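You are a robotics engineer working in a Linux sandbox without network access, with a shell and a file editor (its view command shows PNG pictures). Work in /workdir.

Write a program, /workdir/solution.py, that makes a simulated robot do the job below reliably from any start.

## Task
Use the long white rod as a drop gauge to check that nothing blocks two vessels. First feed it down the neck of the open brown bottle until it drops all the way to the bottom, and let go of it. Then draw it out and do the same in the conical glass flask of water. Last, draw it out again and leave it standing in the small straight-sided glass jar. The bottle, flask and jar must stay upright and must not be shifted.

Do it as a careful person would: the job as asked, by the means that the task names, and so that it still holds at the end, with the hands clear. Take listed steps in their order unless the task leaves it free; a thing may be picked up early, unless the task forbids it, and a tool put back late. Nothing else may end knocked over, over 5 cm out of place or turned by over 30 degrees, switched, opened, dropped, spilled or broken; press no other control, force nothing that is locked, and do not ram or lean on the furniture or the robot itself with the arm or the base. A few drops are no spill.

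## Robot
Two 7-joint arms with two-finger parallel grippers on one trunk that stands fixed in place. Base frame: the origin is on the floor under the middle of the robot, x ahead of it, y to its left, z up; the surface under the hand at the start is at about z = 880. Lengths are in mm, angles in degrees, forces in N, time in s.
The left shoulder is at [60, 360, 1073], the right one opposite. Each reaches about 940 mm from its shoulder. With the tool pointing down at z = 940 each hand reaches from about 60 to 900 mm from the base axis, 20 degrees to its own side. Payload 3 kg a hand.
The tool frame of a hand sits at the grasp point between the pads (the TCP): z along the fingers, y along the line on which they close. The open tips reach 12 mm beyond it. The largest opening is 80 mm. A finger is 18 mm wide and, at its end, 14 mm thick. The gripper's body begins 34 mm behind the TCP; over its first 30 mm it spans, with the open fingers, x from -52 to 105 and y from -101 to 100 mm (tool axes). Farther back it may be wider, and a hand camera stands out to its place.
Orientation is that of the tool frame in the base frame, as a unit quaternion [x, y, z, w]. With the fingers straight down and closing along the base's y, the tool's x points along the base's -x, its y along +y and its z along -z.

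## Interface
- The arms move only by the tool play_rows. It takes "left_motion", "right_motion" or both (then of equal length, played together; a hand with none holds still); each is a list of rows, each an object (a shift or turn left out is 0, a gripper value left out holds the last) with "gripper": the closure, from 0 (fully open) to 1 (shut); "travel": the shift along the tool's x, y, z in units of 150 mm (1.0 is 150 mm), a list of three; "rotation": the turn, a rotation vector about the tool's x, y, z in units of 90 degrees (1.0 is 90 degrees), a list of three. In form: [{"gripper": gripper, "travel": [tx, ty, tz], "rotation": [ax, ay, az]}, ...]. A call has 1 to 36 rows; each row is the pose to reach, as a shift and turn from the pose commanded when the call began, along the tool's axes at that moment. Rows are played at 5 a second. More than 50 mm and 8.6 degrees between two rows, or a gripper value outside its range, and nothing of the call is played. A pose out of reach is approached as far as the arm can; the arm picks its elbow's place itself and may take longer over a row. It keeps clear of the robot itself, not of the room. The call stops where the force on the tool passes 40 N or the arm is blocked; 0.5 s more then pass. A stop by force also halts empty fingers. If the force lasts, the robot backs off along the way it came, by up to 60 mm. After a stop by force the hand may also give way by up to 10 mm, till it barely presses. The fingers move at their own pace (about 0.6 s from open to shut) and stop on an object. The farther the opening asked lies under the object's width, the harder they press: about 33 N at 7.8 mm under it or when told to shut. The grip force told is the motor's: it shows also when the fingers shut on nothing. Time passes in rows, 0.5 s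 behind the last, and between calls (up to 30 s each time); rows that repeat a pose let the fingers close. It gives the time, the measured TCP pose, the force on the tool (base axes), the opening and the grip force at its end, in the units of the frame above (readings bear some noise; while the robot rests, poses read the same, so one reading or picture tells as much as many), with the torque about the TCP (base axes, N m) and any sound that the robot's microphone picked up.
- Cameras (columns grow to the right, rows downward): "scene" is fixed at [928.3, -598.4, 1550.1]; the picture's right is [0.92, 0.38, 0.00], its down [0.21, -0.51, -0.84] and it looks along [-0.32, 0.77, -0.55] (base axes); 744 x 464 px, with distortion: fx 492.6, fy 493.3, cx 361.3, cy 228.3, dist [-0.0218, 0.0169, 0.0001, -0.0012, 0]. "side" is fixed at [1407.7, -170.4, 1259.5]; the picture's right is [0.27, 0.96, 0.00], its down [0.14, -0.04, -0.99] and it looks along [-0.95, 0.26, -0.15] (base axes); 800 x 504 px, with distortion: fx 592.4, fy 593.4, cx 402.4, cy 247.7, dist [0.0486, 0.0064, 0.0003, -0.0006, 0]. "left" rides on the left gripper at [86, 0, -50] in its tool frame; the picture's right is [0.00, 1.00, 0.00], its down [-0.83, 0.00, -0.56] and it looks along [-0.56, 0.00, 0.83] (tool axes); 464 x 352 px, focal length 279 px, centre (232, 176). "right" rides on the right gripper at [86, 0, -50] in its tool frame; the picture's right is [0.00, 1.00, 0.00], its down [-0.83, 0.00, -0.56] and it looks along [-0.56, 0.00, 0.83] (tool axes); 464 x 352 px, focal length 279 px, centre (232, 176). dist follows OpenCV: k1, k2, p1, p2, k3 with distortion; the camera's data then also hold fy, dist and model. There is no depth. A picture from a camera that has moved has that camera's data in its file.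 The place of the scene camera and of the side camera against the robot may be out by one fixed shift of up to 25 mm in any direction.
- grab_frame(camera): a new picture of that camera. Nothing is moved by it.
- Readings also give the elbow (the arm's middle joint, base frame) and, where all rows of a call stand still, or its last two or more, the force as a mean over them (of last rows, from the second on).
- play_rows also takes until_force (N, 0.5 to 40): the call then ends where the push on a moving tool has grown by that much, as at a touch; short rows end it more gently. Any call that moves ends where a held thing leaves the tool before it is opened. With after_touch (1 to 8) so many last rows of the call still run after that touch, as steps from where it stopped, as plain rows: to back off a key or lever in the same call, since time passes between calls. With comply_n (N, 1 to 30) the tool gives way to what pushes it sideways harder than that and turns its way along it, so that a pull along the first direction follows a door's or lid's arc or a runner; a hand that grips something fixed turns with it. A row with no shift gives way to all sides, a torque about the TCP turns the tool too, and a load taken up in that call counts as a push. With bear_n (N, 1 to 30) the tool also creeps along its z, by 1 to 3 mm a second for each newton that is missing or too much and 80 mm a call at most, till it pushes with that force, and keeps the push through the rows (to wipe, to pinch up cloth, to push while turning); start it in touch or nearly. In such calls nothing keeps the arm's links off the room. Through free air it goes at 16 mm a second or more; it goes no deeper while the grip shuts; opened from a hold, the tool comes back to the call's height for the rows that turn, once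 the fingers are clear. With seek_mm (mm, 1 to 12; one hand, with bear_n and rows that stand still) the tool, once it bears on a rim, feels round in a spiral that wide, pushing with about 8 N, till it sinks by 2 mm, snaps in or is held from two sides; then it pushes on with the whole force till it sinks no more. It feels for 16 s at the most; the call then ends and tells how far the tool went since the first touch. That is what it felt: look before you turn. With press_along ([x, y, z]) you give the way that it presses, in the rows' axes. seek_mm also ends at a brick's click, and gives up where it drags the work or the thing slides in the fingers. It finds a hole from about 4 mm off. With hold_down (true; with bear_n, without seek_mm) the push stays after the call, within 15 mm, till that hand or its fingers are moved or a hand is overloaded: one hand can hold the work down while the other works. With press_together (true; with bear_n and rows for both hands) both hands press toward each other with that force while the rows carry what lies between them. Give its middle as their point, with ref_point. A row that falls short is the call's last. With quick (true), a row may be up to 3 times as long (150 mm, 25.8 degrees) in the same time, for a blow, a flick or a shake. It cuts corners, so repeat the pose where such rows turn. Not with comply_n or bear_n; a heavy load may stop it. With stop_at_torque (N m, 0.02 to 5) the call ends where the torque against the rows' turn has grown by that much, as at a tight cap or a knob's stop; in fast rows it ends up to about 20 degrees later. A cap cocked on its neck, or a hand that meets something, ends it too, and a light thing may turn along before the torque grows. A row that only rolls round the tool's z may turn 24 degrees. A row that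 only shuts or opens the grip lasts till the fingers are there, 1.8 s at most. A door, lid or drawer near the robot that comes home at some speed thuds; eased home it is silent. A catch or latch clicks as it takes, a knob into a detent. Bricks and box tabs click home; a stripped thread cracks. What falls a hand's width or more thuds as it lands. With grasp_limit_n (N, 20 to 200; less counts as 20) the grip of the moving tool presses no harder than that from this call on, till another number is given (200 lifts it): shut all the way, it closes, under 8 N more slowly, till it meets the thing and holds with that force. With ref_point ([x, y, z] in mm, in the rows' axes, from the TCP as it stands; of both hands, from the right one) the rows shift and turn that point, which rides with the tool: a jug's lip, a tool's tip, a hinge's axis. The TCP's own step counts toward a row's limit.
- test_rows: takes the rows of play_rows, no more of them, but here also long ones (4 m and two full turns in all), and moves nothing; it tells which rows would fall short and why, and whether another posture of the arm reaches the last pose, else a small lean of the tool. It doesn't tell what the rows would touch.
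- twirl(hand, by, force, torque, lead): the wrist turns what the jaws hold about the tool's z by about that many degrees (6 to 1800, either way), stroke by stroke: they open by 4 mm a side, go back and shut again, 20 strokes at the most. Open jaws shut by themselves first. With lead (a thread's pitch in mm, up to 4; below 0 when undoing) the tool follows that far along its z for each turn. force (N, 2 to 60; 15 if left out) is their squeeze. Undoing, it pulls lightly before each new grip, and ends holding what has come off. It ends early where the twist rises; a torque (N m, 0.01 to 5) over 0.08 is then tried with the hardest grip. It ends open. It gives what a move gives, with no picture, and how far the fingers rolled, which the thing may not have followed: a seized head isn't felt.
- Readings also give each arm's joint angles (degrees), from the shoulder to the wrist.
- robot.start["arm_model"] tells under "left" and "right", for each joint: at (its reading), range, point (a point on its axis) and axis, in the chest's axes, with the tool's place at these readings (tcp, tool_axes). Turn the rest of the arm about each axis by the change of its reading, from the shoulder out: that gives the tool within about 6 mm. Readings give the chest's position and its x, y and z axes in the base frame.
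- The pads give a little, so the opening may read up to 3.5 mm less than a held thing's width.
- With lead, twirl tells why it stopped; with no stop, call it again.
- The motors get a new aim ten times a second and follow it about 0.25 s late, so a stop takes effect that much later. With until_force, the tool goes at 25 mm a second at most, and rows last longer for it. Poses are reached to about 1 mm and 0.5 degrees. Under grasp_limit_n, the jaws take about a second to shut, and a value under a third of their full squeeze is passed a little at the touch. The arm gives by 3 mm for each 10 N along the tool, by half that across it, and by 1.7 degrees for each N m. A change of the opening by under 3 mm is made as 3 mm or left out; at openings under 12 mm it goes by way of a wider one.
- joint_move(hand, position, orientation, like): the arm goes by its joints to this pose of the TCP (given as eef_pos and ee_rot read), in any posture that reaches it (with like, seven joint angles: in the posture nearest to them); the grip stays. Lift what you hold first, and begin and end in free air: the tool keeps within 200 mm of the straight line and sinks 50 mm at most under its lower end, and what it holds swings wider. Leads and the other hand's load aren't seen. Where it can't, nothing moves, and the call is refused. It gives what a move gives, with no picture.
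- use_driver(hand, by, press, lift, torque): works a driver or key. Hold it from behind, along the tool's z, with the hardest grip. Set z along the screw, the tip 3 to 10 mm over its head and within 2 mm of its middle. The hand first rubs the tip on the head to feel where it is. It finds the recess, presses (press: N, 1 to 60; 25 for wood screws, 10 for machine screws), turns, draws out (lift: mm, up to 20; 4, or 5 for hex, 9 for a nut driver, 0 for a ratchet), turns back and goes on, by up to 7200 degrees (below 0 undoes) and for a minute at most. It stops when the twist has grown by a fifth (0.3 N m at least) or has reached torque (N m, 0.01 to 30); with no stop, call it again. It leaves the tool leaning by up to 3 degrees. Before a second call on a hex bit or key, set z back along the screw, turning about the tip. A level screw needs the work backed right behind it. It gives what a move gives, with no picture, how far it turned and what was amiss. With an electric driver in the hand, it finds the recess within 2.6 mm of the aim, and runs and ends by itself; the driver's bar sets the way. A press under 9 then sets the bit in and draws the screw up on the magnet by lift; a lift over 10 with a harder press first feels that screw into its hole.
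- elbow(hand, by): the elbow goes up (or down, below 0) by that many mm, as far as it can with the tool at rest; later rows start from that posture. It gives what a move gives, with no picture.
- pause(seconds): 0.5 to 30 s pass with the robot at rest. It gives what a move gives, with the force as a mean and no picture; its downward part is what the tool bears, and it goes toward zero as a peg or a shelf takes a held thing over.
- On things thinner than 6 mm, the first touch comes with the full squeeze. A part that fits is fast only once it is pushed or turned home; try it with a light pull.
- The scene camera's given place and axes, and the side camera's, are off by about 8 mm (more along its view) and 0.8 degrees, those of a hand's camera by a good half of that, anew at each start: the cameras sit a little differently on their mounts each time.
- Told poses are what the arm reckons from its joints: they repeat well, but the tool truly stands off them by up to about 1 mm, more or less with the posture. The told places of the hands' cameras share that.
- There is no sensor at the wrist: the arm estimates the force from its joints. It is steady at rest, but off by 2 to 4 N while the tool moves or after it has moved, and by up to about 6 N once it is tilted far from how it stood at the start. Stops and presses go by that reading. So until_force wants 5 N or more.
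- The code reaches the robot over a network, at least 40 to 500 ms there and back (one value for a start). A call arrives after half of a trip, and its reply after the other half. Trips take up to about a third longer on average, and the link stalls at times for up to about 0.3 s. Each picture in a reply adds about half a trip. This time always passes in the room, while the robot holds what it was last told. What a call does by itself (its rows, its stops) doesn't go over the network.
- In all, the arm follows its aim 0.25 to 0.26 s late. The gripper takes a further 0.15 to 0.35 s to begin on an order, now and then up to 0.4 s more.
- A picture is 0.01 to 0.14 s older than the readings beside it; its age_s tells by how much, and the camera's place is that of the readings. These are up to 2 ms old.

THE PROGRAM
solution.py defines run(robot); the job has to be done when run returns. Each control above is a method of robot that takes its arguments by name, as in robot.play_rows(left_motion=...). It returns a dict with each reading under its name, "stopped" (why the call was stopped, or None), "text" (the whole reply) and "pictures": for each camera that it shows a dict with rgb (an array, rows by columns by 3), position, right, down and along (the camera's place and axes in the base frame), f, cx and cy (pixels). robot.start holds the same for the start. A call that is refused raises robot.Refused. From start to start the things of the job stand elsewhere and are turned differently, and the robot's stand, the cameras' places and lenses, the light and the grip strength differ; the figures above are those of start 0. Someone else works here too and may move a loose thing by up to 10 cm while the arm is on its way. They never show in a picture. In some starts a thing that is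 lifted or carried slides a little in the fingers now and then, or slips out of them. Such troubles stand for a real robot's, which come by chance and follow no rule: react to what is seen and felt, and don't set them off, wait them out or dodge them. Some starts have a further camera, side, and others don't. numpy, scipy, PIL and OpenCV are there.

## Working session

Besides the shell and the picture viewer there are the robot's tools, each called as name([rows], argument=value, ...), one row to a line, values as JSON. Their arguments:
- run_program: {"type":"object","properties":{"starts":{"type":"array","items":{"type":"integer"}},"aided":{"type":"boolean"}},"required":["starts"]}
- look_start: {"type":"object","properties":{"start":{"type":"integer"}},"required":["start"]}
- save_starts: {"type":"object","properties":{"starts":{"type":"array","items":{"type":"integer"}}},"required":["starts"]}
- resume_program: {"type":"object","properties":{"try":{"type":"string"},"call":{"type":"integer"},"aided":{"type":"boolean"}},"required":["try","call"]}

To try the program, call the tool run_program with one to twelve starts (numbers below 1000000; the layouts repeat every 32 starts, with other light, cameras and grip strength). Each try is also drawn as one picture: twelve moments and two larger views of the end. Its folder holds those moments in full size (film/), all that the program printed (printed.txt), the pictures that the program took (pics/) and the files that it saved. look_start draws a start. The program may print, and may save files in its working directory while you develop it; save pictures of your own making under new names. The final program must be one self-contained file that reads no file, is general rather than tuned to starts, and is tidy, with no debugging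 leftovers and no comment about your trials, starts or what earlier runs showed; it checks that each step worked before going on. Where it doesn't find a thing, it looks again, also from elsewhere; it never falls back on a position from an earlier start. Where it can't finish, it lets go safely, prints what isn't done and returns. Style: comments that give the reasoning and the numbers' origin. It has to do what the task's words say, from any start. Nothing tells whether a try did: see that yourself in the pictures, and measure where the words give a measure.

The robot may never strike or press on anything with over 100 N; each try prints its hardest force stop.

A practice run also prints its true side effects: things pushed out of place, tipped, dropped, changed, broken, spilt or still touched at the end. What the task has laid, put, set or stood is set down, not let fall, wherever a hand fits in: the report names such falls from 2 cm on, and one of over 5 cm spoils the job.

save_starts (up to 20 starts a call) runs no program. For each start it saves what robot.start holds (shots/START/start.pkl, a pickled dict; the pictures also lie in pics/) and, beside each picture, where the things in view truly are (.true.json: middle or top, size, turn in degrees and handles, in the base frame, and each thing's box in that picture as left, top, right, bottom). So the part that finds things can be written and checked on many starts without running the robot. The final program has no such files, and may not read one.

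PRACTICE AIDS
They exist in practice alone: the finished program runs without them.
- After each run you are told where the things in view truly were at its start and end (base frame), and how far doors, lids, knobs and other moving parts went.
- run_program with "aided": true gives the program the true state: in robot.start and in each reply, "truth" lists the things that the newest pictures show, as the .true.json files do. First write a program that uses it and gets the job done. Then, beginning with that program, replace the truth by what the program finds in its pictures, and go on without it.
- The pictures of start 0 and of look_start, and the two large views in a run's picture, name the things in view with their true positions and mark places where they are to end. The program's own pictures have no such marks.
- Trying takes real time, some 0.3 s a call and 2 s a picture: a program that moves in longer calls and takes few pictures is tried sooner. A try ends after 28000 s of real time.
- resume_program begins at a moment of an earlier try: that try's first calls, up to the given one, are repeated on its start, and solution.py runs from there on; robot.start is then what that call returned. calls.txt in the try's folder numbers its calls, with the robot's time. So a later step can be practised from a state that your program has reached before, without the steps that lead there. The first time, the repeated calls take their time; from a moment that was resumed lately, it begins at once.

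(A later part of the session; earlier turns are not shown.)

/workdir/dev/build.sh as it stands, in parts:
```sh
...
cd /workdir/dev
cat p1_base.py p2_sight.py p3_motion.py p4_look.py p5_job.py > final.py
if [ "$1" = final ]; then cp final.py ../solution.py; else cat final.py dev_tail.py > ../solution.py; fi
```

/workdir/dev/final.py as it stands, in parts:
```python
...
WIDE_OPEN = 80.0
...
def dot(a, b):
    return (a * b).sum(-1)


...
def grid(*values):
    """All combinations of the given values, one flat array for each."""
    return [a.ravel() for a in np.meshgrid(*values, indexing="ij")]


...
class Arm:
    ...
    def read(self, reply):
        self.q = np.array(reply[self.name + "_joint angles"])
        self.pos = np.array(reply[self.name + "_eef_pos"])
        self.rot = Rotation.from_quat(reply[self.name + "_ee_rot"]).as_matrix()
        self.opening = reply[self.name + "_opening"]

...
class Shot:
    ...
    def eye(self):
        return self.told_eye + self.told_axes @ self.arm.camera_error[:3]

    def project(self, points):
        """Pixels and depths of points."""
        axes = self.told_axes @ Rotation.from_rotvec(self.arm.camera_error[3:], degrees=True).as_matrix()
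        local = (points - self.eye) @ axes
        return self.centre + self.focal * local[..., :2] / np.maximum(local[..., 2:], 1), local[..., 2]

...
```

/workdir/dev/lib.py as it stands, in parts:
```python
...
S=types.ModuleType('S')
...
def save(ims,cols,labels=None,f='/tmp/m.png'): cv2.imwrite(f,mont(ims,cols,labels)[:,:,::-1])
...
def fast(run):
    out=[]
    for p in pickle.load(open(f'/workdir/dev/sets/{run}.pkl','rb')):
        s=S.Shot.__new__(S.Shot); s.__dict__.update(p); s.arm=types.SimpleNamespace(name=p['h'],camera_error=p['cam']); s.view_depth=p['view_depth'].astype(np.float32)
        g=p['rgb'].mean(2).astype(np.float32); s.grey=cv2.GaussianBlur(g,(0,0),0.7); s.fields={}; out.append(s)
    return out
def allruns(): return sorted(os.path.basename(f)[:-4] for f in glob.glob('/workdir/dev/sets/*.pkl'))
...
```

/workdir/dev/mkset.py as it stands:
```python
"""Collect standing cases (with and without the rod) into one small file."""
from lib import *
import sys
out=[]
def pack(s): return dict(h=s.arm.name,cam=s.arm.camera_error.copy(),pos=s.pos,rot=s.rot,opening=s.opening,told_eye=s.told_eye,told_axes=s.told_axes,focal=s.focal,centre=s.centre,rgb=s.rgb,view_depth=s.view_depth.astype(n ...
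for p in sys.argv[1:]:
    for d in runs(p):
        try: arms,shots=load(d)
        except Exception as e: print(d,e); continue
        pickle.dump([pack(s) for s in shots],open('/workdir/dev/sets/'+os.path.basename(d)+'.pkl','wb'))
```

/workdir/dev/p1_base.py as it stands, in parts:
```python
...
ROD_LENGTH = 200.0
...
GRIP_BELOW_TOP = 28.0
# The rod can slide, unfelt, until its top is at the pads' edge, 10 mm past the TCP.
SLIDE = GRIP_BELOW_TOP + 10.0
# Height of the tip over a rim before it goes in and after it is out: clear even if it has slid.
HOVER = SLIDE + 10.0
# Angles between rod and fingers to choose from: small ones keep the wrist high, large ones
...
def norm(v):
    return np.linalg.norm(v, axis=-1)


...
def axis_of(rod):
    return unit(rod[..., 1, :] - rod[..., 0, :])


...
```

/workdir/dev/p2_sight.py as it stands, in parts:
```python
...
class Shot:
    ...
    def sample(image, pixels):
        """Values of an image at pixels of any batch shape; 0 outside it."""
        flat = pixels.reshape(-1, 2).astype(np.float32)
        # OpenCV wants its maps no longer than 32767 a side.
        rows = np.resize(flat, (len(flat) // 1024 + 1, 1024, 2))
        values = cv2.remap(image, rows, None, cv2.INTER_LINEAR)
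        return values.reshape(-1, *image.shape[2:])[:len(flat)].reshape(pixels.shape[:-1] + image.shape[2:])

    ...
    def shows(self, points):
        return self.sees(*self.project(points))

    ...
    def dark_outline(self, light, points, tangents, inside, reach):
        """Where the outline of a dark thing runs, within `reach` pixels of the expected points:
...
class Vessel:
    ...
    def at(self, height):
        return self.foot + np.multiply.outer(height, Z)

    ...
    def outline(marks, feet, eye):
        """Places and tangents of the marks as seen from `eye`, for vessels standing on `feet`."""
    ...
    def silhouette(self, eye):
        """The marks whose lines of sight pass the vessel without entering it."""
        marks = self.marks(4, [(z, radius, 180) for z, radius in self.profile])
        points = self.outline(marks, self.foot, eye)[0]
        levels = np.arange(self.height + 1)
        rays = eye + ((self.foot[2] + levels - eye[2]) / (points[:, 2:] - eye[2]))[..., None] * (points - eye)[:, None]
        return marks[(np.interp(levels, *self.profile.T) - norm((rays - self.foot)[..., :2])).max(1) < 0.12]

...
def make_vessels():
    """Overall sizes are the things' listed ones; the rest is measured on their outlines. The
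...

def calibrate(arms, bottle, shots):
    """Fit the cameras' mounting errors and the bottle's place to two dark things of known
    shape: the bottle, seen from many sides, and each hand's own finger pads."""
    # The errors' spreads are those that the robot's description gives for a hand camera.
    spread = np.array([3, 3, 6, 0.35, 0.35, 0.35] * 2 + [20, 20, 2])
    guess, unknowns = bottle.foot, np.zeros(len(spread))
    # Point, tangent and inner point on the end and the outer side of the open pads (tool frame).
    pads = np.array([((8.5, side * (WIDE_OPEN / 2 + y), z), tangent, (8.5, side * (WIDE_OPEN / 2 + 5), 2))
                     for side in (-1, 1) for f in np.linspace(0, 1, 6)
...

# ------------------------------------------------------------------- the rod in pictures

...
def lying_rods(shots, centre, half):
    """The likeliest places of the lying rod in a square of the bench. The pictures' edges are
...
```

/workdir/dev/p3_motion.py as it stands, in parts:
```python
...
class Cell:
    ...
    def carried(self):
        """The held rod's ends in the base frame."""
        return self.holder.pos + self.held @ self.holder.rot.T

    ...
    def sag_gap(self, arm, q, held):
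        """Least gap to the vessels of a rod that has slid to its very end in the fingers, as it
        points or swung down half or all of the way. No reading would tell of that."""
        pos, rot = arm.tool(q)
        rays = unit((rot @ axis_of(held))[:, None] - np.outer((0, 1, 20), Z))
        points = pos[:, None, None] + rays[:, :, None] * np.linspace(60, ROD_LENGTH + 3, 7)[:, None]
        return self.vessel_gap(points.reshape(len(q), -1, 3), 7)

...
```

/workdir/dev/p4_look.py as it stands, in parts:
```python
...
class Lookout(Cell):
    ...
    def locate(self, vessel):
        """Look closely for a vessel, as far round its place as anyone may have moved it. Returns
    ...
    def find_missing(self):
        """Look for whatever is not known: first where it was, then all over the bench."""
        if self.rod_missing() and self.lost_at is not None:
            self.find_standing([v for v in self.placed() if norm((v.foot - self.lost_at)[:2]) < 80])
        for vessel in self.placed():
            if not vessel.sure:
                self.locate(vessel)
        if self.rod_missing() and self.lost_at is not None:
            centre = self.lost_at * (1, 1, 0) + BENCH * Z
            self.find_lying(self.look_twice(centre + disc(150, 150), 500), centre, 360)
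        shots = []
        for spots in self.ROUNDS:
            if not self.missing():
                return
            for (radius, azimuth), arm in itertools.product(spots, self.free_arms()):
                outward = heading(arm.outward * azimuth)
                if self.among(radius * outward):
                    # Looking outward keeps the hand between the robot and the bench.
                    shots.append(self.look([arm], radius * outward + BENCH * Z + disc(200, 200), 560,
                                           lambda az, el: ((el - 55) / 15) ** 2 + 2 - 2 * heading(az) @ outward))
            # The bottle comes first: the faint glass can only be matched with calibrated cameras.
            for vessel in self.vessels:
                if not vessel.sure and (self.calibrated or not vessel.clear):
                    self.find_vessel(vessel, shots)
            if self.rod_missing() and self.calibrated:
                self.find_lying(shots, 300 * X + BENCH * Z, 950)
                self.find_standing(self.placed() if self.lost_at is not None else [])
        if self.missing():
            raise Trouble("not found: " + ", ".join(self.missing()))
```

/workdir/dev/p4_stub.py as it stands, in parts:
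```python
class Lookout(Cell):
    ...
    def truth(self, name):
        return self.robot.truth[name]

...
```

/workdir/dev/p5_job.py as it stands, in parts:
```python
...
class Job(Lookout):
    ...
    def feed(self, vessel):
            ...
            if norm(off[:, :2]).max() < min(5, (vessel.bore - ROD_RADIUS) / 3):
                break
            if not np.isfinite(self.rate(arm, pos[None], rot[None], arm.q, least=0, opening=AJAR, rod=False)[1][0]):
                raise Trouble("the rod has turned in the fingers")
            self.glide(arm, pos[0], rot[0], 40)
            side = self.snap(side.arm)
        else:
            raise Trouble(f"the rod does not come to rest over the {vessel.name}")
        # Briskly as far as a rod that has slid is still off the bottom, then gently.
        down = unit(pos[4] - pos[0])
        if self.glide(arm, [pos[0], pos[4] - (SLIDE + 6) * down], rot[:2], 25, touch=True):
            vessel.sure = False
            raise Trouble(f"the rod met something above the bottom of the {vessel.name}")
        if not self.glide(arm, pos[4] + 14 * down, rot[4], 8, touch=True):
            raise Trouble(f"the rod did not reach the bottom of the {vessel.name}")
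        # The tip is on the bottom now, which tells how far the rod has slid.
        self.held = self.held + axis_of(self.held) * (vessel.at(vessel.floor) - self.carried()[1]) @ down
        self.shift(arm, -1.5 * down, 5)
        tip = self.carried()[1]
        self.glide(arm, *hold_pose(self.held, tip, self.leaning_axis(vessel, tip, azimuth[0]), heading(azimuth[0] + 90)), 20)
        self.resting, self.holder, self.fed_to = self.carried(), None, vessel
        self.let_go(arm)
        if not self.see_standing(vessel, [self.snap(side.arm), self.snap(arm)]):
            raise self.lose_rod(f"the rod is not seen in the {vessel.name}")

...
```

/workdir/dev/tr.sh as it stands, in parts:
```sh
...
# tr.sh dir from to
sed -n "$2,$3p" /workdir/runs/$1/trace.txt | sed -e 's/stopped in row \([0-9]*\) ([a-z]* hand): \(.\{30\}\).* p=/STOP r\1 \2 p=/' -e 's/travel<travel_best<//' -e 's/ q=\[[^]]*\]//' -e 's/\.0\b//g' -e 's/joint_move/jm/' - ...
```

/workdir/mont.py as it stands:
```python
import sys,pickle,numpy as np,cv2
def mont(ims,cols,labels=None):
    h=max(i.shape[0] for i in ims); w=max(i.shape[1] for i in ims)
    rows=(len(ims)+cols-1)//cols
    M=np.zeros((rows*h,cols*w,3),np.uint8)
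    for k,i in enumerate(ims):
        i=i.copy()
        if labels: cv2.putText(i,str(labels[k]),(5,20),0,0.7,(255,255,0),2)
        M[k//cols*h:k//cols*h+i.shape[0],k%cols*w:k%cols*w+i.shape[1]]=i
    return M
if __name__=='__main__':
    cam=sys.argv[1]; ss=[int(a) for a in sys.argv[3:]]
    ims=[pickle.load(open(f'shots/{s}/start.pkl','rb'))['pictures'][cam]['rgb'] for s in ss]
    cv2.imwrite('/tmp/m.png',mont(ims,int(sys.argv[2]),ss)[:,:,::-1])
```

View /tmp/m.png

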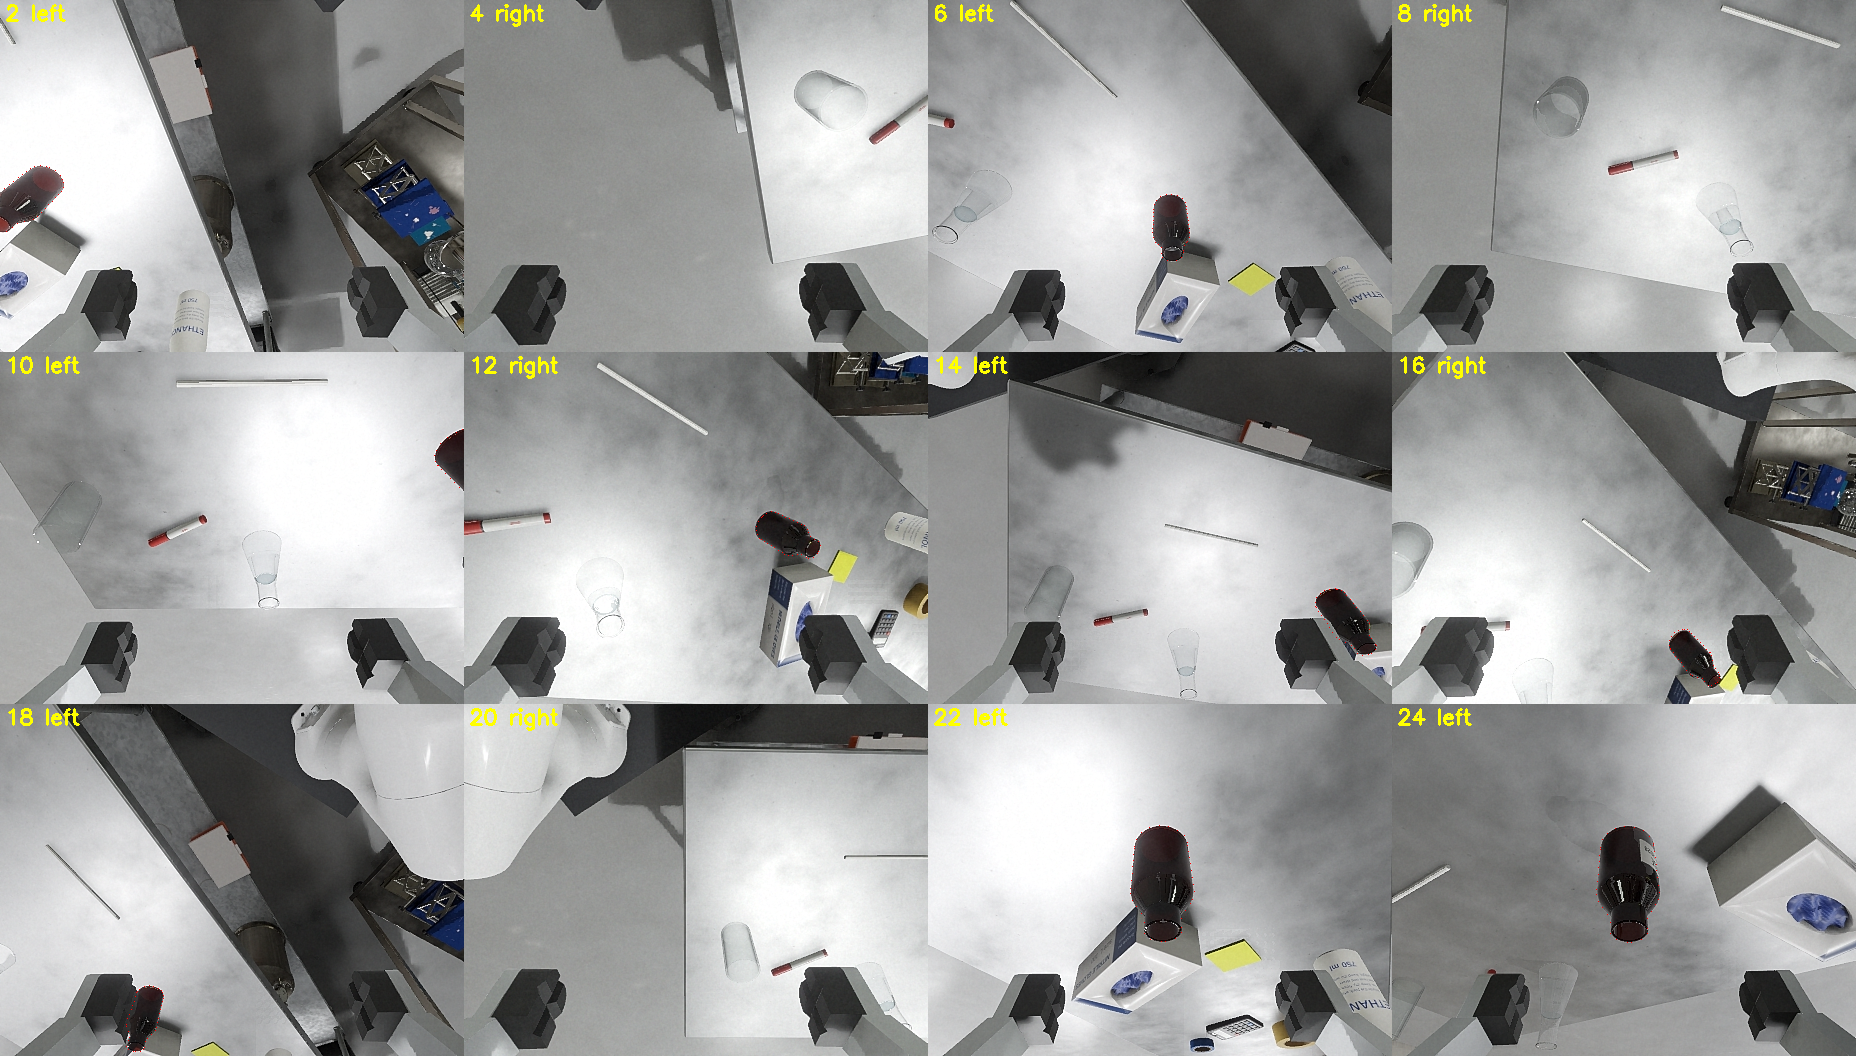

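```bash
cd /workdir/dev; export OMP_NUM_THREADS=1; python mkset.py 014 017 018; cat > a.py <<'E'
from lib import *
X,Y,Z=np.eye(3)
pads = np.array([((8.5, side * (40 + y), z), tangent, (8.5, side * (40 + 5), 2)) for side in (-1, 1) for f in np.linspace(0, 1, 6) for y, z, tangent in ((2 + 5 * f, 10, Y), (9.6, 11 * f - 4, Z))])
ims=[];lab=[]
for run in ('018_start58','018_start59','017_start25'):
  sh=fast(run)[:12]
  for h in('left','right'):
    own=[s for s in sh if s.arm.name==h]; s=own[0]
    im=np.median([o.rgb for o in own],0).astype(np.uint8)[240:]; k=4
    im=cv2.resize(im,None,fx=k,fy=k,interpolation=cv2.INTER_CUBIC)
    P=pads[:,0]@s.rot.T+s.pos
    for c,err in(((255,0,0),s.arm.camera_error),((0,255,0),np.zeros(6))):
        s.arm.camera_error=err
        for u in (s.project(P)[0]-(0,240)+.5)*k: cv2.circle(im,u.astype(int).tolist(),3,c,-1)
    ims.append(im[:400,150:1700]); lab.append(run+h)
save(ims[:4],1,lab)
E
python a.py
```

```text
(no output)
```

View /tmp/m.png

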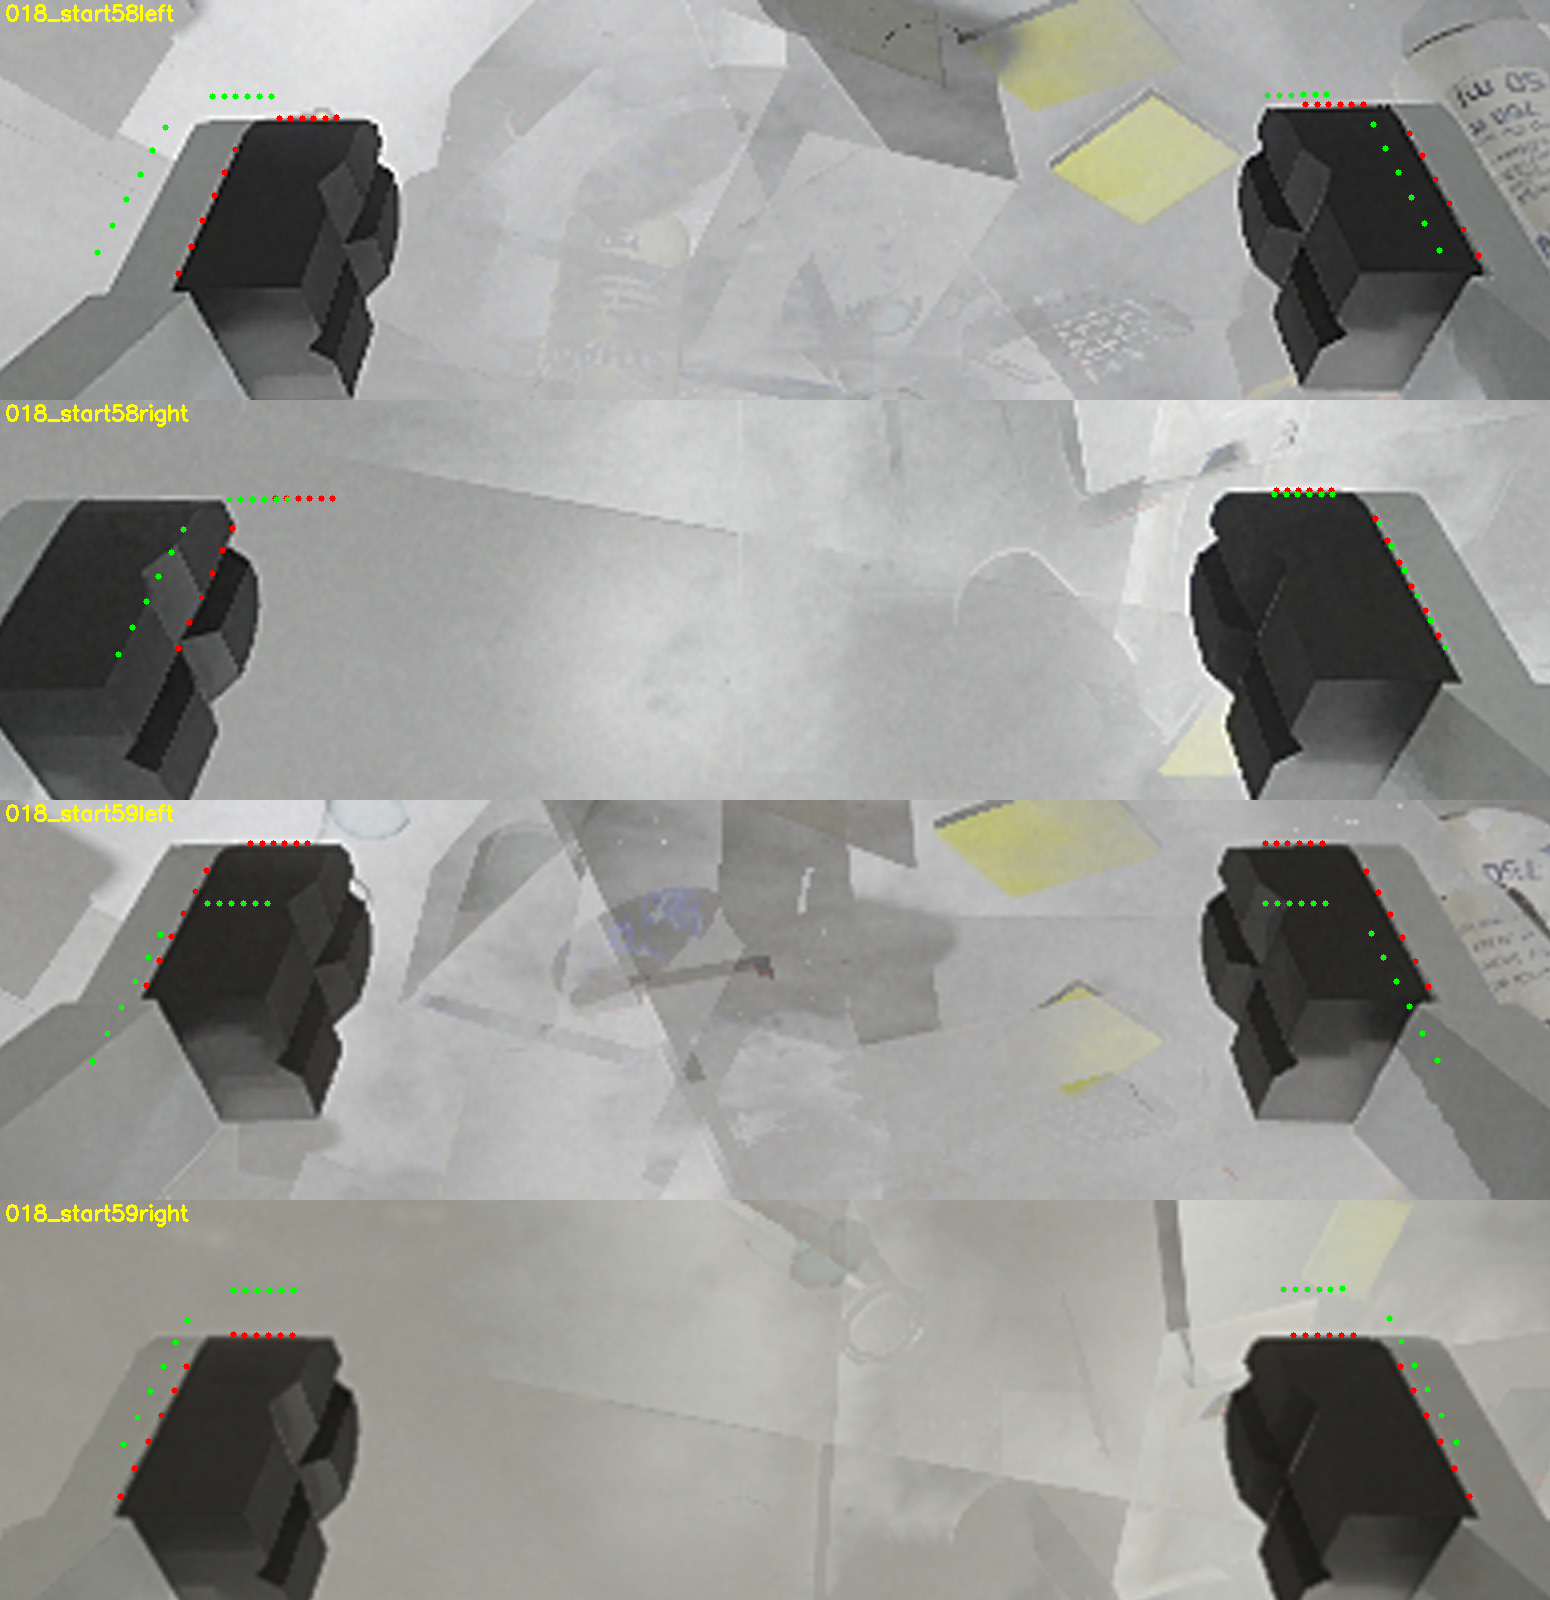

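```bash
cd /workdir/dev; export OMP_NUM_THREADS=1; cp p2_sight.py old/p2_sight_018.py; python - <<'E'
s=open('p2_sight.py').read()
a=s.index("def calibrate("); b=s.index("# ------------------------------------------------------------------- the rod in pictures")
s=s[:a]+'''def pad_outline(shots):
    """Where one camera's pictures show the ends and outer sides of its own open pads: the first
    of the pictures, the points in question, their pixels and their normals."""
    # Point, tangent and inner point, as measured on the pads (tool frame).
    pads = np.array([((8.5, side * (WIDE_OPEN / 2 + y), z), tangent, (8.5, side * (WIDE_OPEN / 2 + 5), 2))
                     for side in (-1, 1) for f in np.linspace(0, 1, 6)
                     for y, z, tangent in ((2 + 5 * f, 10, Y), (9.6, 11 * f - 4, Z))])
    # In the median of the pictures the fingers stay and the room fades.
    shot, light = shots[0], np.median([shot.light for shot in shots], 0)
    points, tangents, inside = np.moveaxis(pads @ shot.rot.T, 1, 0)
    points, inside = points + shot.pos, inside + shot.pos
    # So close to the lens a millimetre is 3 pixels. All shifts of the camera up to five times
    # the usual are tried, for the one that has dark inside the outline and light outside.
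    shifts = np.stack(grid(*[np.arange(-15, 15.1) * step for step in (1, 1, 2)]), 1) @ shot.told_axes.T
    inner, outer = (shot.sample(np.log(light + 0.02), shot.project(points + f * (inside - points) - shifts[:, None])[0])
                    for f in (0.35, -0.35))
    shift = shifts[np.tanh(outer - inner).mean(1).argmax()]
    pixels, normals, found = shot.dark_outline(light, points - shift, tangents, inside - shift, 10)
    return shot, points[found], pixels[found], normals[found]


def calibrate(arms, bottle, shots):
    """Fit the cameras' mounting errors and the bottle's place to two dark things of known
    shape: the bottle, seen from many sides, and each hand's own finger pads."""
    # The errors' spreads are those that the robot's description gives for a hand camera.
    spread = np.array([3, 3, 6, 0.35, 0.35, 0.35] * 2 + [20, 20, 2])
    guess, unknowns = bottle.foot, np.zeros(len(spread))

    def adopt(values):
        for arm, error in zip(arms, values[:12].reshape(2, 6)):
            arm.camera_error = error
        bottle.foot = guess + values[12:]

    def misfit(values, outlines, reach):
        adopt(values)
        terms = [values / spread]
        for shot, points, pixels, normals in pads + [(s, p + bottle.foot, *rest) for s, p, *rest in outlines]:
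            # Glare eats a third of a pixel into a dark outline.
            miss = dot(shot.project(points)[0] - pixels, normals) - 0.35
            # Far misses count less, and one outline as much as a tenth of a pixel's error.
            terms.append(np.arcsinh(4 * miss / reach) * reach / 4 * 10 / np.sqrt(max(len(miss), 1)))
        return np.concatenate(terms)

    adopt(unknowns)
    pads = [pad_outline(list(own)) for _, own in
            itertools.groupby(sorted(shots, key=lambda shot: shot.arm.name), lambda shot: shot.arm)]
    # The pads alone come first; then the bottle's outline is sought ever closer to where it should be.
    unknowns = least_squares(misfit, unknowns, x_scale=spread, args=([], 10)).x
    for reach in (10, 6, 3, 2):
        adopt(unknowns)
        outlines = []
        for shot in shots:
            if shot.shows(bottle.at(bottle.height / 2)):
                marks = bottle.silhouette(shot.eye)
                points, tangents = bottle.outline(marks, bottle.foot, shot.eye)
                pixels, normals, found = shot.dark_outline(shot.light, points, tangents, bottle.at(marks[:, 0]), reach)
                found &= shot.shows(points)
                if found.sum() > 15:
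                    outlines.append((shot, points[found] - bottle.foot, pixels[found], normals[found]))
        unknowns = least_squares(misfit, unknowns, x_scale=spread, max_nfev=15, args=(outlines, reach)).x
    adopt(unknowns)


'''+s[b:]
s=s.replace('''    pads = [pad_outline(list(own)) for _, own in
            itertools.groupby(sorted(shots, key=lambda shot: shot.arm.name), lambda shot: shot.arm)]
''','''    pads = [pad_outline([shot for shot in shots if shot.arm is arm]) for arm in arms]
''')
open('p2_sight.py','w').write(s)
E
cat > cal.py <<'E'
from lib import *
def calset(run):
    sh=fast(run); A={h:types.SimpleNamespace(name=h,camera_error=np.zeros(6)) for h in('left','right')}
    old={s.arm.name:s.arm.camera_error.copy() for s in sh}
    for s in sh:
        s.arm=A[s.arm.name]; g=s.rgb.mean(2).astype(np.float32); s.light=cv2.GaussianBlur((g/255)**2.2,(0,0),0.7)
    return sh,A,old
if __name__=='__main__':
  for run in allruns():
    sh,A,old=calset(run)
    first=[s for s in sh if not s.state['cam']['left'].any()]; first=first+sh[len(first):len(first)+2]
    true=sh[-1].feet[0]; v=S.make_vessels()[0]; v.foot=true+(5,-4,0); t=time.time()
    S.calibrate(list(A.values()),v,first); t=time.time()-t
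    new={h:a.camera_error.copy() for h,a in A.items()}; e=v.foot-true
    # reference: all open-jaw pictures of the run
    S.calibrate(list(A.values()),v,[s for s in sh if s.opening>79])
    ref={h:a.camera_error.copy() for h,a in A.items()}
    def off(a,b): return np.hypot(a[0]-b[0]+np.radians(a[4]-b[4])*360,a[1]-b[1]-np.radians(a[3]-b[3])*360)
    print(run,len(first),f'{t:.1f}s',e.round(1),'new-ref',[round(float(off(new[h],ref[h])),1) for h in A],'old-ref',[round(float(off(old[h],ref[h])),1) for h in A],np.hstack([ref[h][:3] for h in A]).round(),flush=True)
E
python cal.py
```

```text
008_start0 8 0.3s [ 0.1 -1.2  0.2] new-ref [0.5, 0.4] old-ref [0.5, 0.4] [-1.  1. -9. -4. -4.  2.]
008_start12 8 0.3s [ 1.9 -1.2  0.4] new-ref [0.4, 0.4] old-ref [0.4, 0.4] [ 4.  3.  1. -0. -4. -3.]
008_start18 14 0.3s [ 1.6 -0.5  1.2] new-ref [0.2, 0.6] old-ref [0.2, 0.6] [-1. -1. -3.  3.  0.  8.]
008_start5 8 0.3s [ 0.6  0.7 -0.8] new-ref [0.3, 0.5] old-ref [0.3, 0.5] [ 0. -2.  2.  2.  0.  4.]
009_start10 8 0.2s [ 0.5  1.3 -0.9] new-ref [0.9, 0.2] old-ref [0.8, 0.2] [ 2. -4.  5.  2. -0.  2.]
009_start11 8 0.3s [ 3.3 -1.6 -0.6] new-ref [0.5, 0.2] old-ref [0.5, 0.2] [ 4. -2. -1.  2. -2. -5.]
009_start13 8 0.3s [ 0.2  0.  -0.5] new-ref [0.1, 0.1] old-ref [0.1, 0.1] [ 4.  1.  3.  1. -3. -2.]
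009_start14 8 0.3s [-1.  -0.4  0.6] new-ref [0.4, 0.3] old-ref [0.4, 0.2] [ 4. -3.  9. -4. -5. -7.]
009_start16 8 0.2s [ 0.   0.4 -0.3] new-ref [0.3, 0.2] old-ref [0.4, 0.2] [ 2.  1. -8.  1.  4.  2.]
009_start17 8 0.3s [0.4 0.3 0. ] new-ref [0.5, 0.4] old-ref [0.5, 0.3] [ 0. -0. -3. -0. -3.  0.]
013_start13 8 0.3s [ 0.3  0.3 -0.6] new-ref [0.3, 0.3] old-ref [0.3, 0.2] [ 4.  1.  3.  2. -3. -2.]
013_start33 8 0.3s [ 0.4  0.9 -1.1] new-ref [0.2, 0.3] old-ref [0.3, 0.3] [ 3.  0. -1. -1.  6.  6.]
013_start34 8 0.3s [ 0.9 -0.4 -0.4] new-ref [0.5, 0.1] old-ref [0.5, 0.1] [-0. -4.  2. -3. -2. -2.]
013_start35 8 0.3s [-0.6 -0.7 -0.4] new-ref [0.6, 0.8] old-ref [0.6, 0.8] [-1.  7. -4.  2. -3.  9.]
013_start36 8 0.3s [ 0.7 -0.5 -0.3] new-ref [0.6, 0.5] old-ref [0.6, 0.5] [ 1.  3. -5. -0. -5.  0.]
013_start38 8 0.2s [ 1.8 -0.6 -0.3] new-ref [0.2, 0.5] old-ref [4.1, 2.8] [ -3.  -1. -18.   3.  -1.  -1.]
013_start39 8 0.3s [ 1.  -0.5 -0.6] new-ref [0.3, 0.3] old-ref [0.3, 0.3] [-1.  5.  2. -3. -5.  0.]
013_start40 8 0.3s [ 1.1  0.5 -0.1] new-ref [0.4, 0.4] old-ref [0.4, 0.4] [-2.  0. -7. -5.  2.  2.]
014_start13 12 0.4s [ 0.6 -0.4 -1. ] new-ref [0.7, 0.6] old-ref [0.6, 0.6] [ 4.  1.  3.  1. -3. -2.]
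014_start36 12 0.3s [ 0.3 -0.1 -0.2] new-ref [0.3, 0.2] old-ref [0.2, 0.2] [ 0.  3. -5. -0. -5.  1.]
014_start38 12 0.3s [-0.1 -0.4  0.4] new-ref [0.3, 0.4] old-ref [0.3, 0.5] [ -3.  -2. -18.   3.  -1.  -1.]
014_start50 12 0.2s [-0.6  0.7 -0.4] new-ref [0.4, 0.1] old-ref [0.5, 1.9] [ 0.  2. -0. -1. -2. 10.]
017_start15 12 0.4s [-0.6  0.6  1.3] new-ref [0.9, 0.5] old-ref [0.9, 0.5] [ 0. -2.  9. -1. -5. -3.]
017_start19 12 0.3s [1.6 1.7 0.3] new-ref [0.4, 0.9] old-ref [0.5, 1.2] [-3.  0.  3. -8. -5.  5.]
017_start20 12 0.3s [ 1.7  1.3 -0.6] new-ref [0.3, 0.5] old-ref [0.3, 0.5] [ 1. -1. -4. -1.  1. -2.]
017_start21 12 0.3s [-0.4 -0.6 -0.2] new-ref [0.4, 0.2] old-ref [0.4, 0.2] [ 3. -0.  5.  3. -1.  4.]
017_start22 12 0.3s [-0.7 -0.6  1.1] new-ref [0.1, 0.3] old-ref [0.3, 0.4] [ 4.  2.  7.  2.  0. -3.]
017_start23 12 0.3s [-0.2  0.1 -0. ] new-ref [0.2, 0.1] old-ref [0.2, 0.2] [-3.  0. -2.  1.  0.  1.]
017_start24 12 0.4s [-0.1 -0.7 -0.6] new-ref [0.1, 0.8] old-ref [0.1, 0.8] [ -2.   0.   2.   3.   1. -11.]
017_start25 12 0.3s [ 1.  -0.  -0.1] new-ref [0.5, 0.7] old-ref [0.5, 0.7] [-0. -5.  1. -2. -1.  6.]
017_start50 12 0.2s [-0.6  0.7 -0.8] new-ref [1.5, 1.1] old-ref [1.6, 1.0] [ 0.  1. -0. -1. -2. 10.]
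017_start9 12 0.3s [-0.4  0.6  0.6] new-ref [0.1, 0.3] old-ref [0.1, 0.3] [-5. -2. -2. -1.  1. 10.]
018_start58 12 0.3s [ 0.6  0.1 -1.1] new-ref [0.7, 0.8] old-ref [1.0, 5.7] [-5. -2. -3.  5.  3.  8.]
018_start59 12 0.3s [-0.6 -0.2 -0.8] new-ref [0.7, 0.6] old-ref [0.7, 0.7] [-1.  3. -4. -0. -3.  1.]
018_start60 12 0.3s [-0.7  0.1  0.3] new-ref [0.3, 0.2] old-ref [6.4, 2.5] [  2.   6. -13.  -1.   1.  -3.]
018_start61 12 0.4s [-1.4 -0.1  0.1] new-ref [0.5, 0.2] old-ref [0.7, 0.4] [ 1. -3. 11. -2. -2. -4.]
018_start62 12 0.3s [-0.3  0.6  0.3] new-ref [0.2, 0.5] old-ref [0.1, 0.5] [ 0. -1. -9. -2.  1. 10.]
018_start63 12 0.3s [ 0.4 -0.1 -0.3] new-ref [0.2, 0.3] old-ref [0.2, 0.3] [-2.  1.  2. -0. -6. -3.]
018_start64 12 0.3s [ 1.  -0.2 -0.2] new-ref [0.6, 0.5] old-ref [0.6, 0.6] [-6. -2.  7. -1. -1.  2.]
018_start65 12 0.3s [ 0.5  1.1 -1.1] new-ref [0.1, 0.3] old-ref [0.1, 0.4] [ 2.  1. -2.  4.  0.  6.]
018_start66 12 0.3s [ 0.  -0.5  1.6] new-ref [0.2, 0.6] old-ref [0.2, 0.6] [ 2. -1. -1.  0. -4.  2.]
018_start67 12 0.3s [ 1.  -0.2  0.4] new-ref [0.5, 0.8] old-ref [0.6, 0.8] [  3.  -1. -10.   1.   1.  -3.]
018_start68 12 0.3s [-0.5 -0.6 -0.2] new-ref [0.2, 0.2] old-ref [0.2, 0.2] [-2.  0.  5. -3.  1.  4.]
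018_start69 12 0.3s [-0.3 -0.1 -0.2] new-ref [0.3, 0.4] old-ref [0.5, 1.6] [ 6. -3.  3.  4.  7. -5.]
```

```bash
cd /workdir/runs; f(){ sed -e 's/ q=\[[^]]*\]//' -e 's/travel<travel_best<//' -e 's/swing<//g' -e 's/stopped in row \([0-9]*\) ([a-z]* hand): \(.\{30\}\).* p=/STOP r\1 \2 p=/' $1/trace.txt; }; f 018_start60 | sed -n '/^155 /,/^178 /p' | cut -c1-230; echo; f 018_start67 | sed -n '1,/^90 /p' | grep "LIKE\|FIT\|PRINT\|grab" | cut -c1-100 | awk '/grab/{printf "%s ",$1; next}{print}'; echo;  f 018_start60 | sed -n '1,/^139 /p' | grep "LIKE\|FIT\|PRINT\|grab" | cut -c1-100 | awk '/grab/{printf "%s ",$1; next}{print}'
```

```text
155 309.1 joint_move right travel_alone<feed  p=[822.0, -175.6, 1245.7] F=[-0.8, 3.0, -0.4] o=7.8 g=24.1 ROD [822.0, -176.0, 1181.0] -51.0 1 inhand_err=[-5.6 -0.5 -5.3]
156 312.0 joint_move left look<watch<feed  p=[680.7, -32.7, 1213.7] F=[-2.1, 0.3, -1.2] o=79.9 g=0.1 ROD [822.0, -175.0, 1181.0] -51.0 1 inhand_err=[-6.1 -0.5 -5.3]
157 312.0 grab_frame left snap<look<watch<feed  ROD [822.0, -175.0, 1181.0] -51.0 1
   LIKE flask recheck p=0.7 q=0.30 err=[-4.02  4.01]
158 312.0 grab_frame right snap<see_held<feed  ROD [822.0, -175.0, 1181.0] -51.0 1
   FIT held_feed q=0.96 lat=0.7 along=-8.1 dtilt=-0.3
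159 313.7 play_rows right glide<feed  p=[825.6, -172.4, 1245.5] F=[-0.9, 1.5, -0.5] o=7.8 g=24.1 ROD [826.0, -172.0, 1181.0] -51.0 0 inhand_err=[-6.6 -0.8 -4.4]
160 313.7 grab_frame left snap<feed  ROD [826.0, -172.0, 1181.0] -51.0 0
   LIKE flask recheck p=0.7 q=0.32 err=[-5.5   5.59]
161 313.7 grab_frame right snap<see_held<feed  ROD [826.0, -172.0, 1181.0] -51.0 0
   FIT held_feed q=0.96 lat=0.9 along=-7.9 dtilt=0.3
162 321.1 play_rows right glide<feed  p=[824.8, -170.4, 1099.6] F=[-0.3, 2.9, 1.4] o=7.8 g=23.4 ROD [824.0, -170.0, 1035.0] -51.0 0 inhand_err=[-5.9 -0.3 -5. ]
163 329.0 play_rows right glide<feed  p=[825.3, -172.2, 1048.3] F=[1.1, 2.2, 7.9] o=7.8 g=24.0 ROD [825.0, -172.0, 984.0] -51.0 0 inhand_err=[-6.4 -0.5 -5. ]
   PRINT Setback: the rod did not reach the bottom of the flask.
164 334.8 play_rows right glide<shift<back_off  p=[825.1, -171.1, 1239.5] F=[-0.1, 3.0, -2.0] o=7.8 g=23.9 ROD [825.0, -171.0, 1175.0] -51.0 1 inhand_err=[-6.6 -0.3 -4.4]
165 338.3 joint_move left park<back_off  p=[390.8, 480.5, 1338.4] F=[-0.7, 0.9, -1.5] o=79.9 g=0.0 ROD [825.0, -171.0, 1176.0] -51.0 1 inhand_err=[-6.7 -0.4 -4.8]
166 340.0 joint_move right travel_alone<feed  p=[825.8, -171.6, 1245.4] F=[-0.2, 2.1, -1.8] o=7.8 g=23.8 ROD [826.0, -172.0, 1181.0] -36.0 0 inhand_err=[-6.3 -0.8 -4.9]
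167 343.6 joint_move left look<watch<feed  p=[651.8, -71.1, 1213.3] F=[-0.4, -0.2, -0.3] o=79.9 g=0.0 ROD [825.0, -172.0, 1181.0] -36.0 1 inhand_err=[-5.9 -0.8 -5.1]
168 343.6 grab_frame left snap<look<watch<feed  ROD [825.0, -171.0, 1181.0] -36.0 1
   LIKE flask recheck p=0.7 q=0.40 err=[-7.44  5.65]
169 343.6 grab_frame right snap<see_held<feed  ROD [825.0, -172.0, 1181.0] -36.0 1
   FIT held_feed q=0.98 lat=1.1 along=-7.8 dtilt=-0.6
170 351.0 play_rows right glide<feed  p=[825.6, -170.7, 1100.1] F=[0.3, 1.9, 1.0] o=7.8 g=23.6 ROD [826.0, -170.0, 1036.0] -37.0 0 inhand_err=[-6.6 -0.8 -4.9]
171 359.2 play_rows right glide<feed STOP r36 the force on the tool changed  p=[826.4, -171.3, 1048.5] F=[-1.5, 1.9, 1.9] o=7.8 g=23.9 ROD [826.0, -171.0, 984.0] -36.0 0 inhand_err=[-5.9 -0.3 -5.3]
172 360.3 play_rows right glide<shift<feed  p=[826.2, -171.4, 1049.4] F=[-1.8, 2.0, 0.9] o=7.8 g=23.6 ROD [826.0, -171.0, 985.0] -36.0 0 inhand_err=[-1.   4.6 -0.2]
173 361.8 play_rows right glide<feed  p=[816.6, -174.4, 1049.5] F=[0.4, 2.3, 0.1] o=7.8 g=23.7 ROD [820.0, -173.0, 985.0] -36.0 3 inhand_err=[-1.1  4.5  0.2]
174 363.9 play_rows right jaws<let_go<feed  p=[816.5, -174.2, 1049.3] F=[0.2, 2.4, 0.3] o=35.7 g=0.0 ROD [817.0, -175.0, 984.0] -36.0 5
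175 365.6 play_rows right glide<shift<let_go<feed  p=[794.7, -208.1, 1079.0] F=[0.4, 2.8, -1.4] o=35.7 g=0.1 ROD [817.0, -175.0, 984.0] -36.0 5
176 365.6 grab_frame left snap<feed  ROD [817.0, -175.0, 984.0] -36.0 5
177 365.6 grab_frame right snap<feed  ROD [817.0, -175.0, 984.0] -36.0 5
   FIT standing_flask q=0.61 lat=0.7 along=-0.2 dtilt=-0.6
   PRINT The rod went down to the bottom of the flask and stands there.
178 368.9 play_rows right jaws<draw_out  p=[794.7, -207.9, 1079.3] F=[0.1, 2.8, -1.1] o=35.7 g=0.1 ROD [817.0, -175.0, 984.0] -36.0 5

2 4 6 8 10 12 14 16 18 20 22 24    LIKE bottle locate p=2 q=0.47 err=[ 1.35 -1.85]
   LIKE bottle locate p=0.5 q=0.59 err=[ 1.85 -1.85]
   LIKE flask find_vessel p=5 q=0.17 err=[2. 1.]
26 28    LIKE flask locate p=2 q=0.33 err=[0. 1.]
   LIKE flask locate p=0.5 q=0.45 err=[0.5 0.5]
   LIKE jar find_vessel p=5 q=0.26 err=[1. 0.]
30 32    LIKE jar locate p=2 q=0.16 err=[1. 2.]
   LIKE jar locate p=0.5 q=0.24 err=[1.  0.5]
34 36    LIKE jar locate p=2 q=0.18 err=[1.16 0.89]
   LIKE jar locate p=0.5 q=0.25 err=[1.16 1.39]
38 40    LIKE jar locate p=2 q=0.08 err=[  5. 306.]
   LIKE jar locate p=0.5 q=0.10 err=[  5. 308.]
42 44    LIKE jar locate p=2 q=0.07 err=[-23. 245.]
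   LIKE jar locate p=0.5 q=0.08 err=[-24.  242.5]
46 48    FIT lying q=0.88 lat=3.3 along=-1.2 dtilt=-0.0
50 52 54 56 58 60 62 65    LIKE jar find_vessel p=5 q=0.28 err=[1. 0.]
68 70    LIKE jar locate p=2 q=0.22 err=[3. 2.]
   LIKE jar locate p=0.5 q=0.28 err=[2.  0.5]
75    FIT lying q=0.88 lat=0.4 along=3.8 dtilt=-0.0
85 86    FIT held_pass_over q=0.91 lat=0.8 along=-4.7 dtilt=0.6

2 4 6 8 10 12 14 16 18 20 22 24    LIKE bottle locate p=2 q=0.47 err=[-0.89 -4.49]
   LIKE bottle locate p=0.5 q=0.59 err=[-0.89 -3.99]
   LIKE flask find_vessel p=5 q=0.06 err=[-360.  122.]
26 28    LIKE flask locate p=2 q=0.06 err=[-394.  130.]
   LIKE flask locate p=0.5 q=0.09 err=[-394.5  130. ]
31 33    LIKE flask locate p=2 q=0.24 err=[ 0. -3.]
   LIKE flask locate p=0.5 q=0.30 err=[-3. -2.]
   LIKE jar find_vessel p=5 q=0.23 err=[ 0. -1.]
35 37    LIKE jar locate p=2 q=0.18 err=[0. 1.]
   LIKE jar locate p=0.5 q=0.22 err=[-0.5  0.5]
39 41    LIKE jar locate p=2 q=0.22 err=[-2.5   0.51]
   LIKE jar locate p=0.5 q=0.28 err=[-4.    0.51]
43 45    FIT lying q=0.48 lat=4.1 along=1.2 dtilt=-0.0
51    FIT lying q=0.79 lat=0.6 along=8.2 dtilt=0.0
   PRINT Setback: the fingers did not close on the rod.
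63 66 68 70    FIT lying q=-0.06 lat=238.4 along=219.6 dtilt=0.0
72 74    FIT lying q=-0.42 lat=254.3 along=-370.0 dtilt=-0.0
76 78    FIT lying q=-0.39 lat=414.5 along=68.6 dtilt=-0.0
80 82 84 86 88 91 93 95 97 99    FIT lying q=0.67 lat=3.4 along=1.9 dtilt=-0.0
105    FIT lying q=0.87 lat=0.3 along=8.9 dtilt=0.0
115 116    FIT held_pass_over q=0.88 lat=2.7 along=-8.5 dtilt=0.4
130    LIKE bottle recheck p=0.7 q=0.61 err=[6.3 2.3]
131    FIT held_feed q=0.77 lat=1.6 along=1.5 dtilt=-0.6
138 139 
```

```bash
cd /workdir/dev; export OMP_NUM_THREADS=1; python - <<'E'
def sub(f,*pairs):
    s=open(f).read()
    for a,b in pairs:
        assert s.count(a)==1,(f,a,s.count(a)); s=s.replace(a,b)
    open(f,'w').write(s)
sub('p1_base.py',('''# The rod can slide, unfelt, until its top is at the pads' edge, 10 mm past the TCP.
SLIDE = GRIP_BELOW_TOP + 10.0
''','''# The rod can slide, unfelt, until its top is at the pads' corner, 15 mm past the TCP.
SLIDE = GRIP_BELOW_TOP + 15.0
'''),('HOVER = SLIDE + 10.0','HOVER = SLIDE + 8.0'))
sub('p3_motion.py',('np.linspace(60, ROD_LENGTH + 3, 7)','np.linspace(60, ROD_LENGTH - GRIP_BELOW_TOP + SLIDE - 7, 7)'))
sub('p5_job.py',('''self.held = self.held + axis_of(self.held) * (vessel.at(vessel.floor) - self.carried()[1]) @ down''',
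'''self.held = self.held + axis_of(self.held) * dot(vessel.at(vessel.floor) - self.carried()[1], down)'''),
('pos[4] + 14 * down','pos[4] + 20 * down'),
('''        # Briskly as far as a rod that has slid is still off the bottom, then gently.
''','''        # Briskly as far as a rod that has slid is still off the bottom, then gently, and on by
        # 20 mm: the grip may sit 10 mm lower than it seems, and the arm gives.
'''))
sub('p2_sight.py',('''    pads = [pad_outline([shot for shot in shots if shot.arm is arm]) for arm in arms]
''','''    by_camera = ([shot for shot in shots if shot.arm is arm] for arm in arms)
    pads = [pad_outline(own) for own in by_camera if own]
'''))
sub('p4_look.py',('''            if not vessel.sure:
                self.locate(vessel)''','''            if self.calibrated and not vessel.sure:
                self.locate(vessel)'''))
E
./build.sh; cat > a.py <<'E'
from cal import *
# lying-rod search after it was moved or dropped, with the new calibration
for run in allruns():
    if run[:3]<'013': continue
    sh,A,old=calset(run)
    first=[s for s in sh if not s.state['cam']['left'].any()]; first=first+sh[len(first):len(first)+2]
    v=S.make_vessels()[0]; v.foot=sh[-1].feet[0]+(5,-4,0); S.calibrate(list(A.values()),v,first)
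    L=[s for s in sh if s.tag.startswith('snap<look<look_twice<find_missing')]
    for a,b in zip(L[::2],L[1::2]):
        t=b.truth['white stirring rod']; c=np.array(t['centre'][:2]+[880.])+(40,-30,0)
        print(run,a.n,[round(float(norm(r.mean(0)-t['centre']))) for r in S.lying_rods([a,b],c,360)])
E
python a.py; MOVE=1 python fake.py 114 125
```

```text
013_start13 45 [2, 114, 210]
013_start13 124 [308, 282, 282]
013_start13 139 [128, 168, 281]
013_start13 159 []
013_start13 177 [368, 317, 300]
013_start13 192 []
013_start13 202 []
013_start13 211 []
013_start13 226 []
013_start13 237 []
013_start13 244 []
013_start34 44 [3, 280, 336]
013_start38 45 [4, 223, 176]
014_start36 52 [2, 146, 143]
014_start38 53 [3, 398, 261]
014_start38 75 [6, 259, 324]
017_start15 52 [6, 218, 207]
017_start21 53 [3, 285, 336]
017_start21 74 [3, 344, 276]
017_start22 50 [6, 255, 288]
017_start50 54 [6, 254, 210]
017_start9 51 [6, 322, 262]
017_start9 74 [4, 326, 254]
018_start60 63 [3, 284, 476]
018_start62 51 [6, 253, 320]
018_start64 53 [3, 254, 191]
018_start64 76 [3, 181, 283]
018_start65 53 [4, 256, 384]
018_start65 76 [5, 240, 165]
018_start69 52 [3, 271, 235]
018_start69 73 [1, 279, 256]
114 TROUBLE the right arm finds no clear way finish<lay_down<tbw<travel_best 21 3 83 4.8 PICK:l90 2.8 5.0 0.3 PASS:r30h218
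125 TROUBLE the right arm finds no clear way finish<lay_down<tbw<travel_best 19 4 95 0.7 PICK:l-90 2.3 2.2 0.2 PASS:r40h204
```

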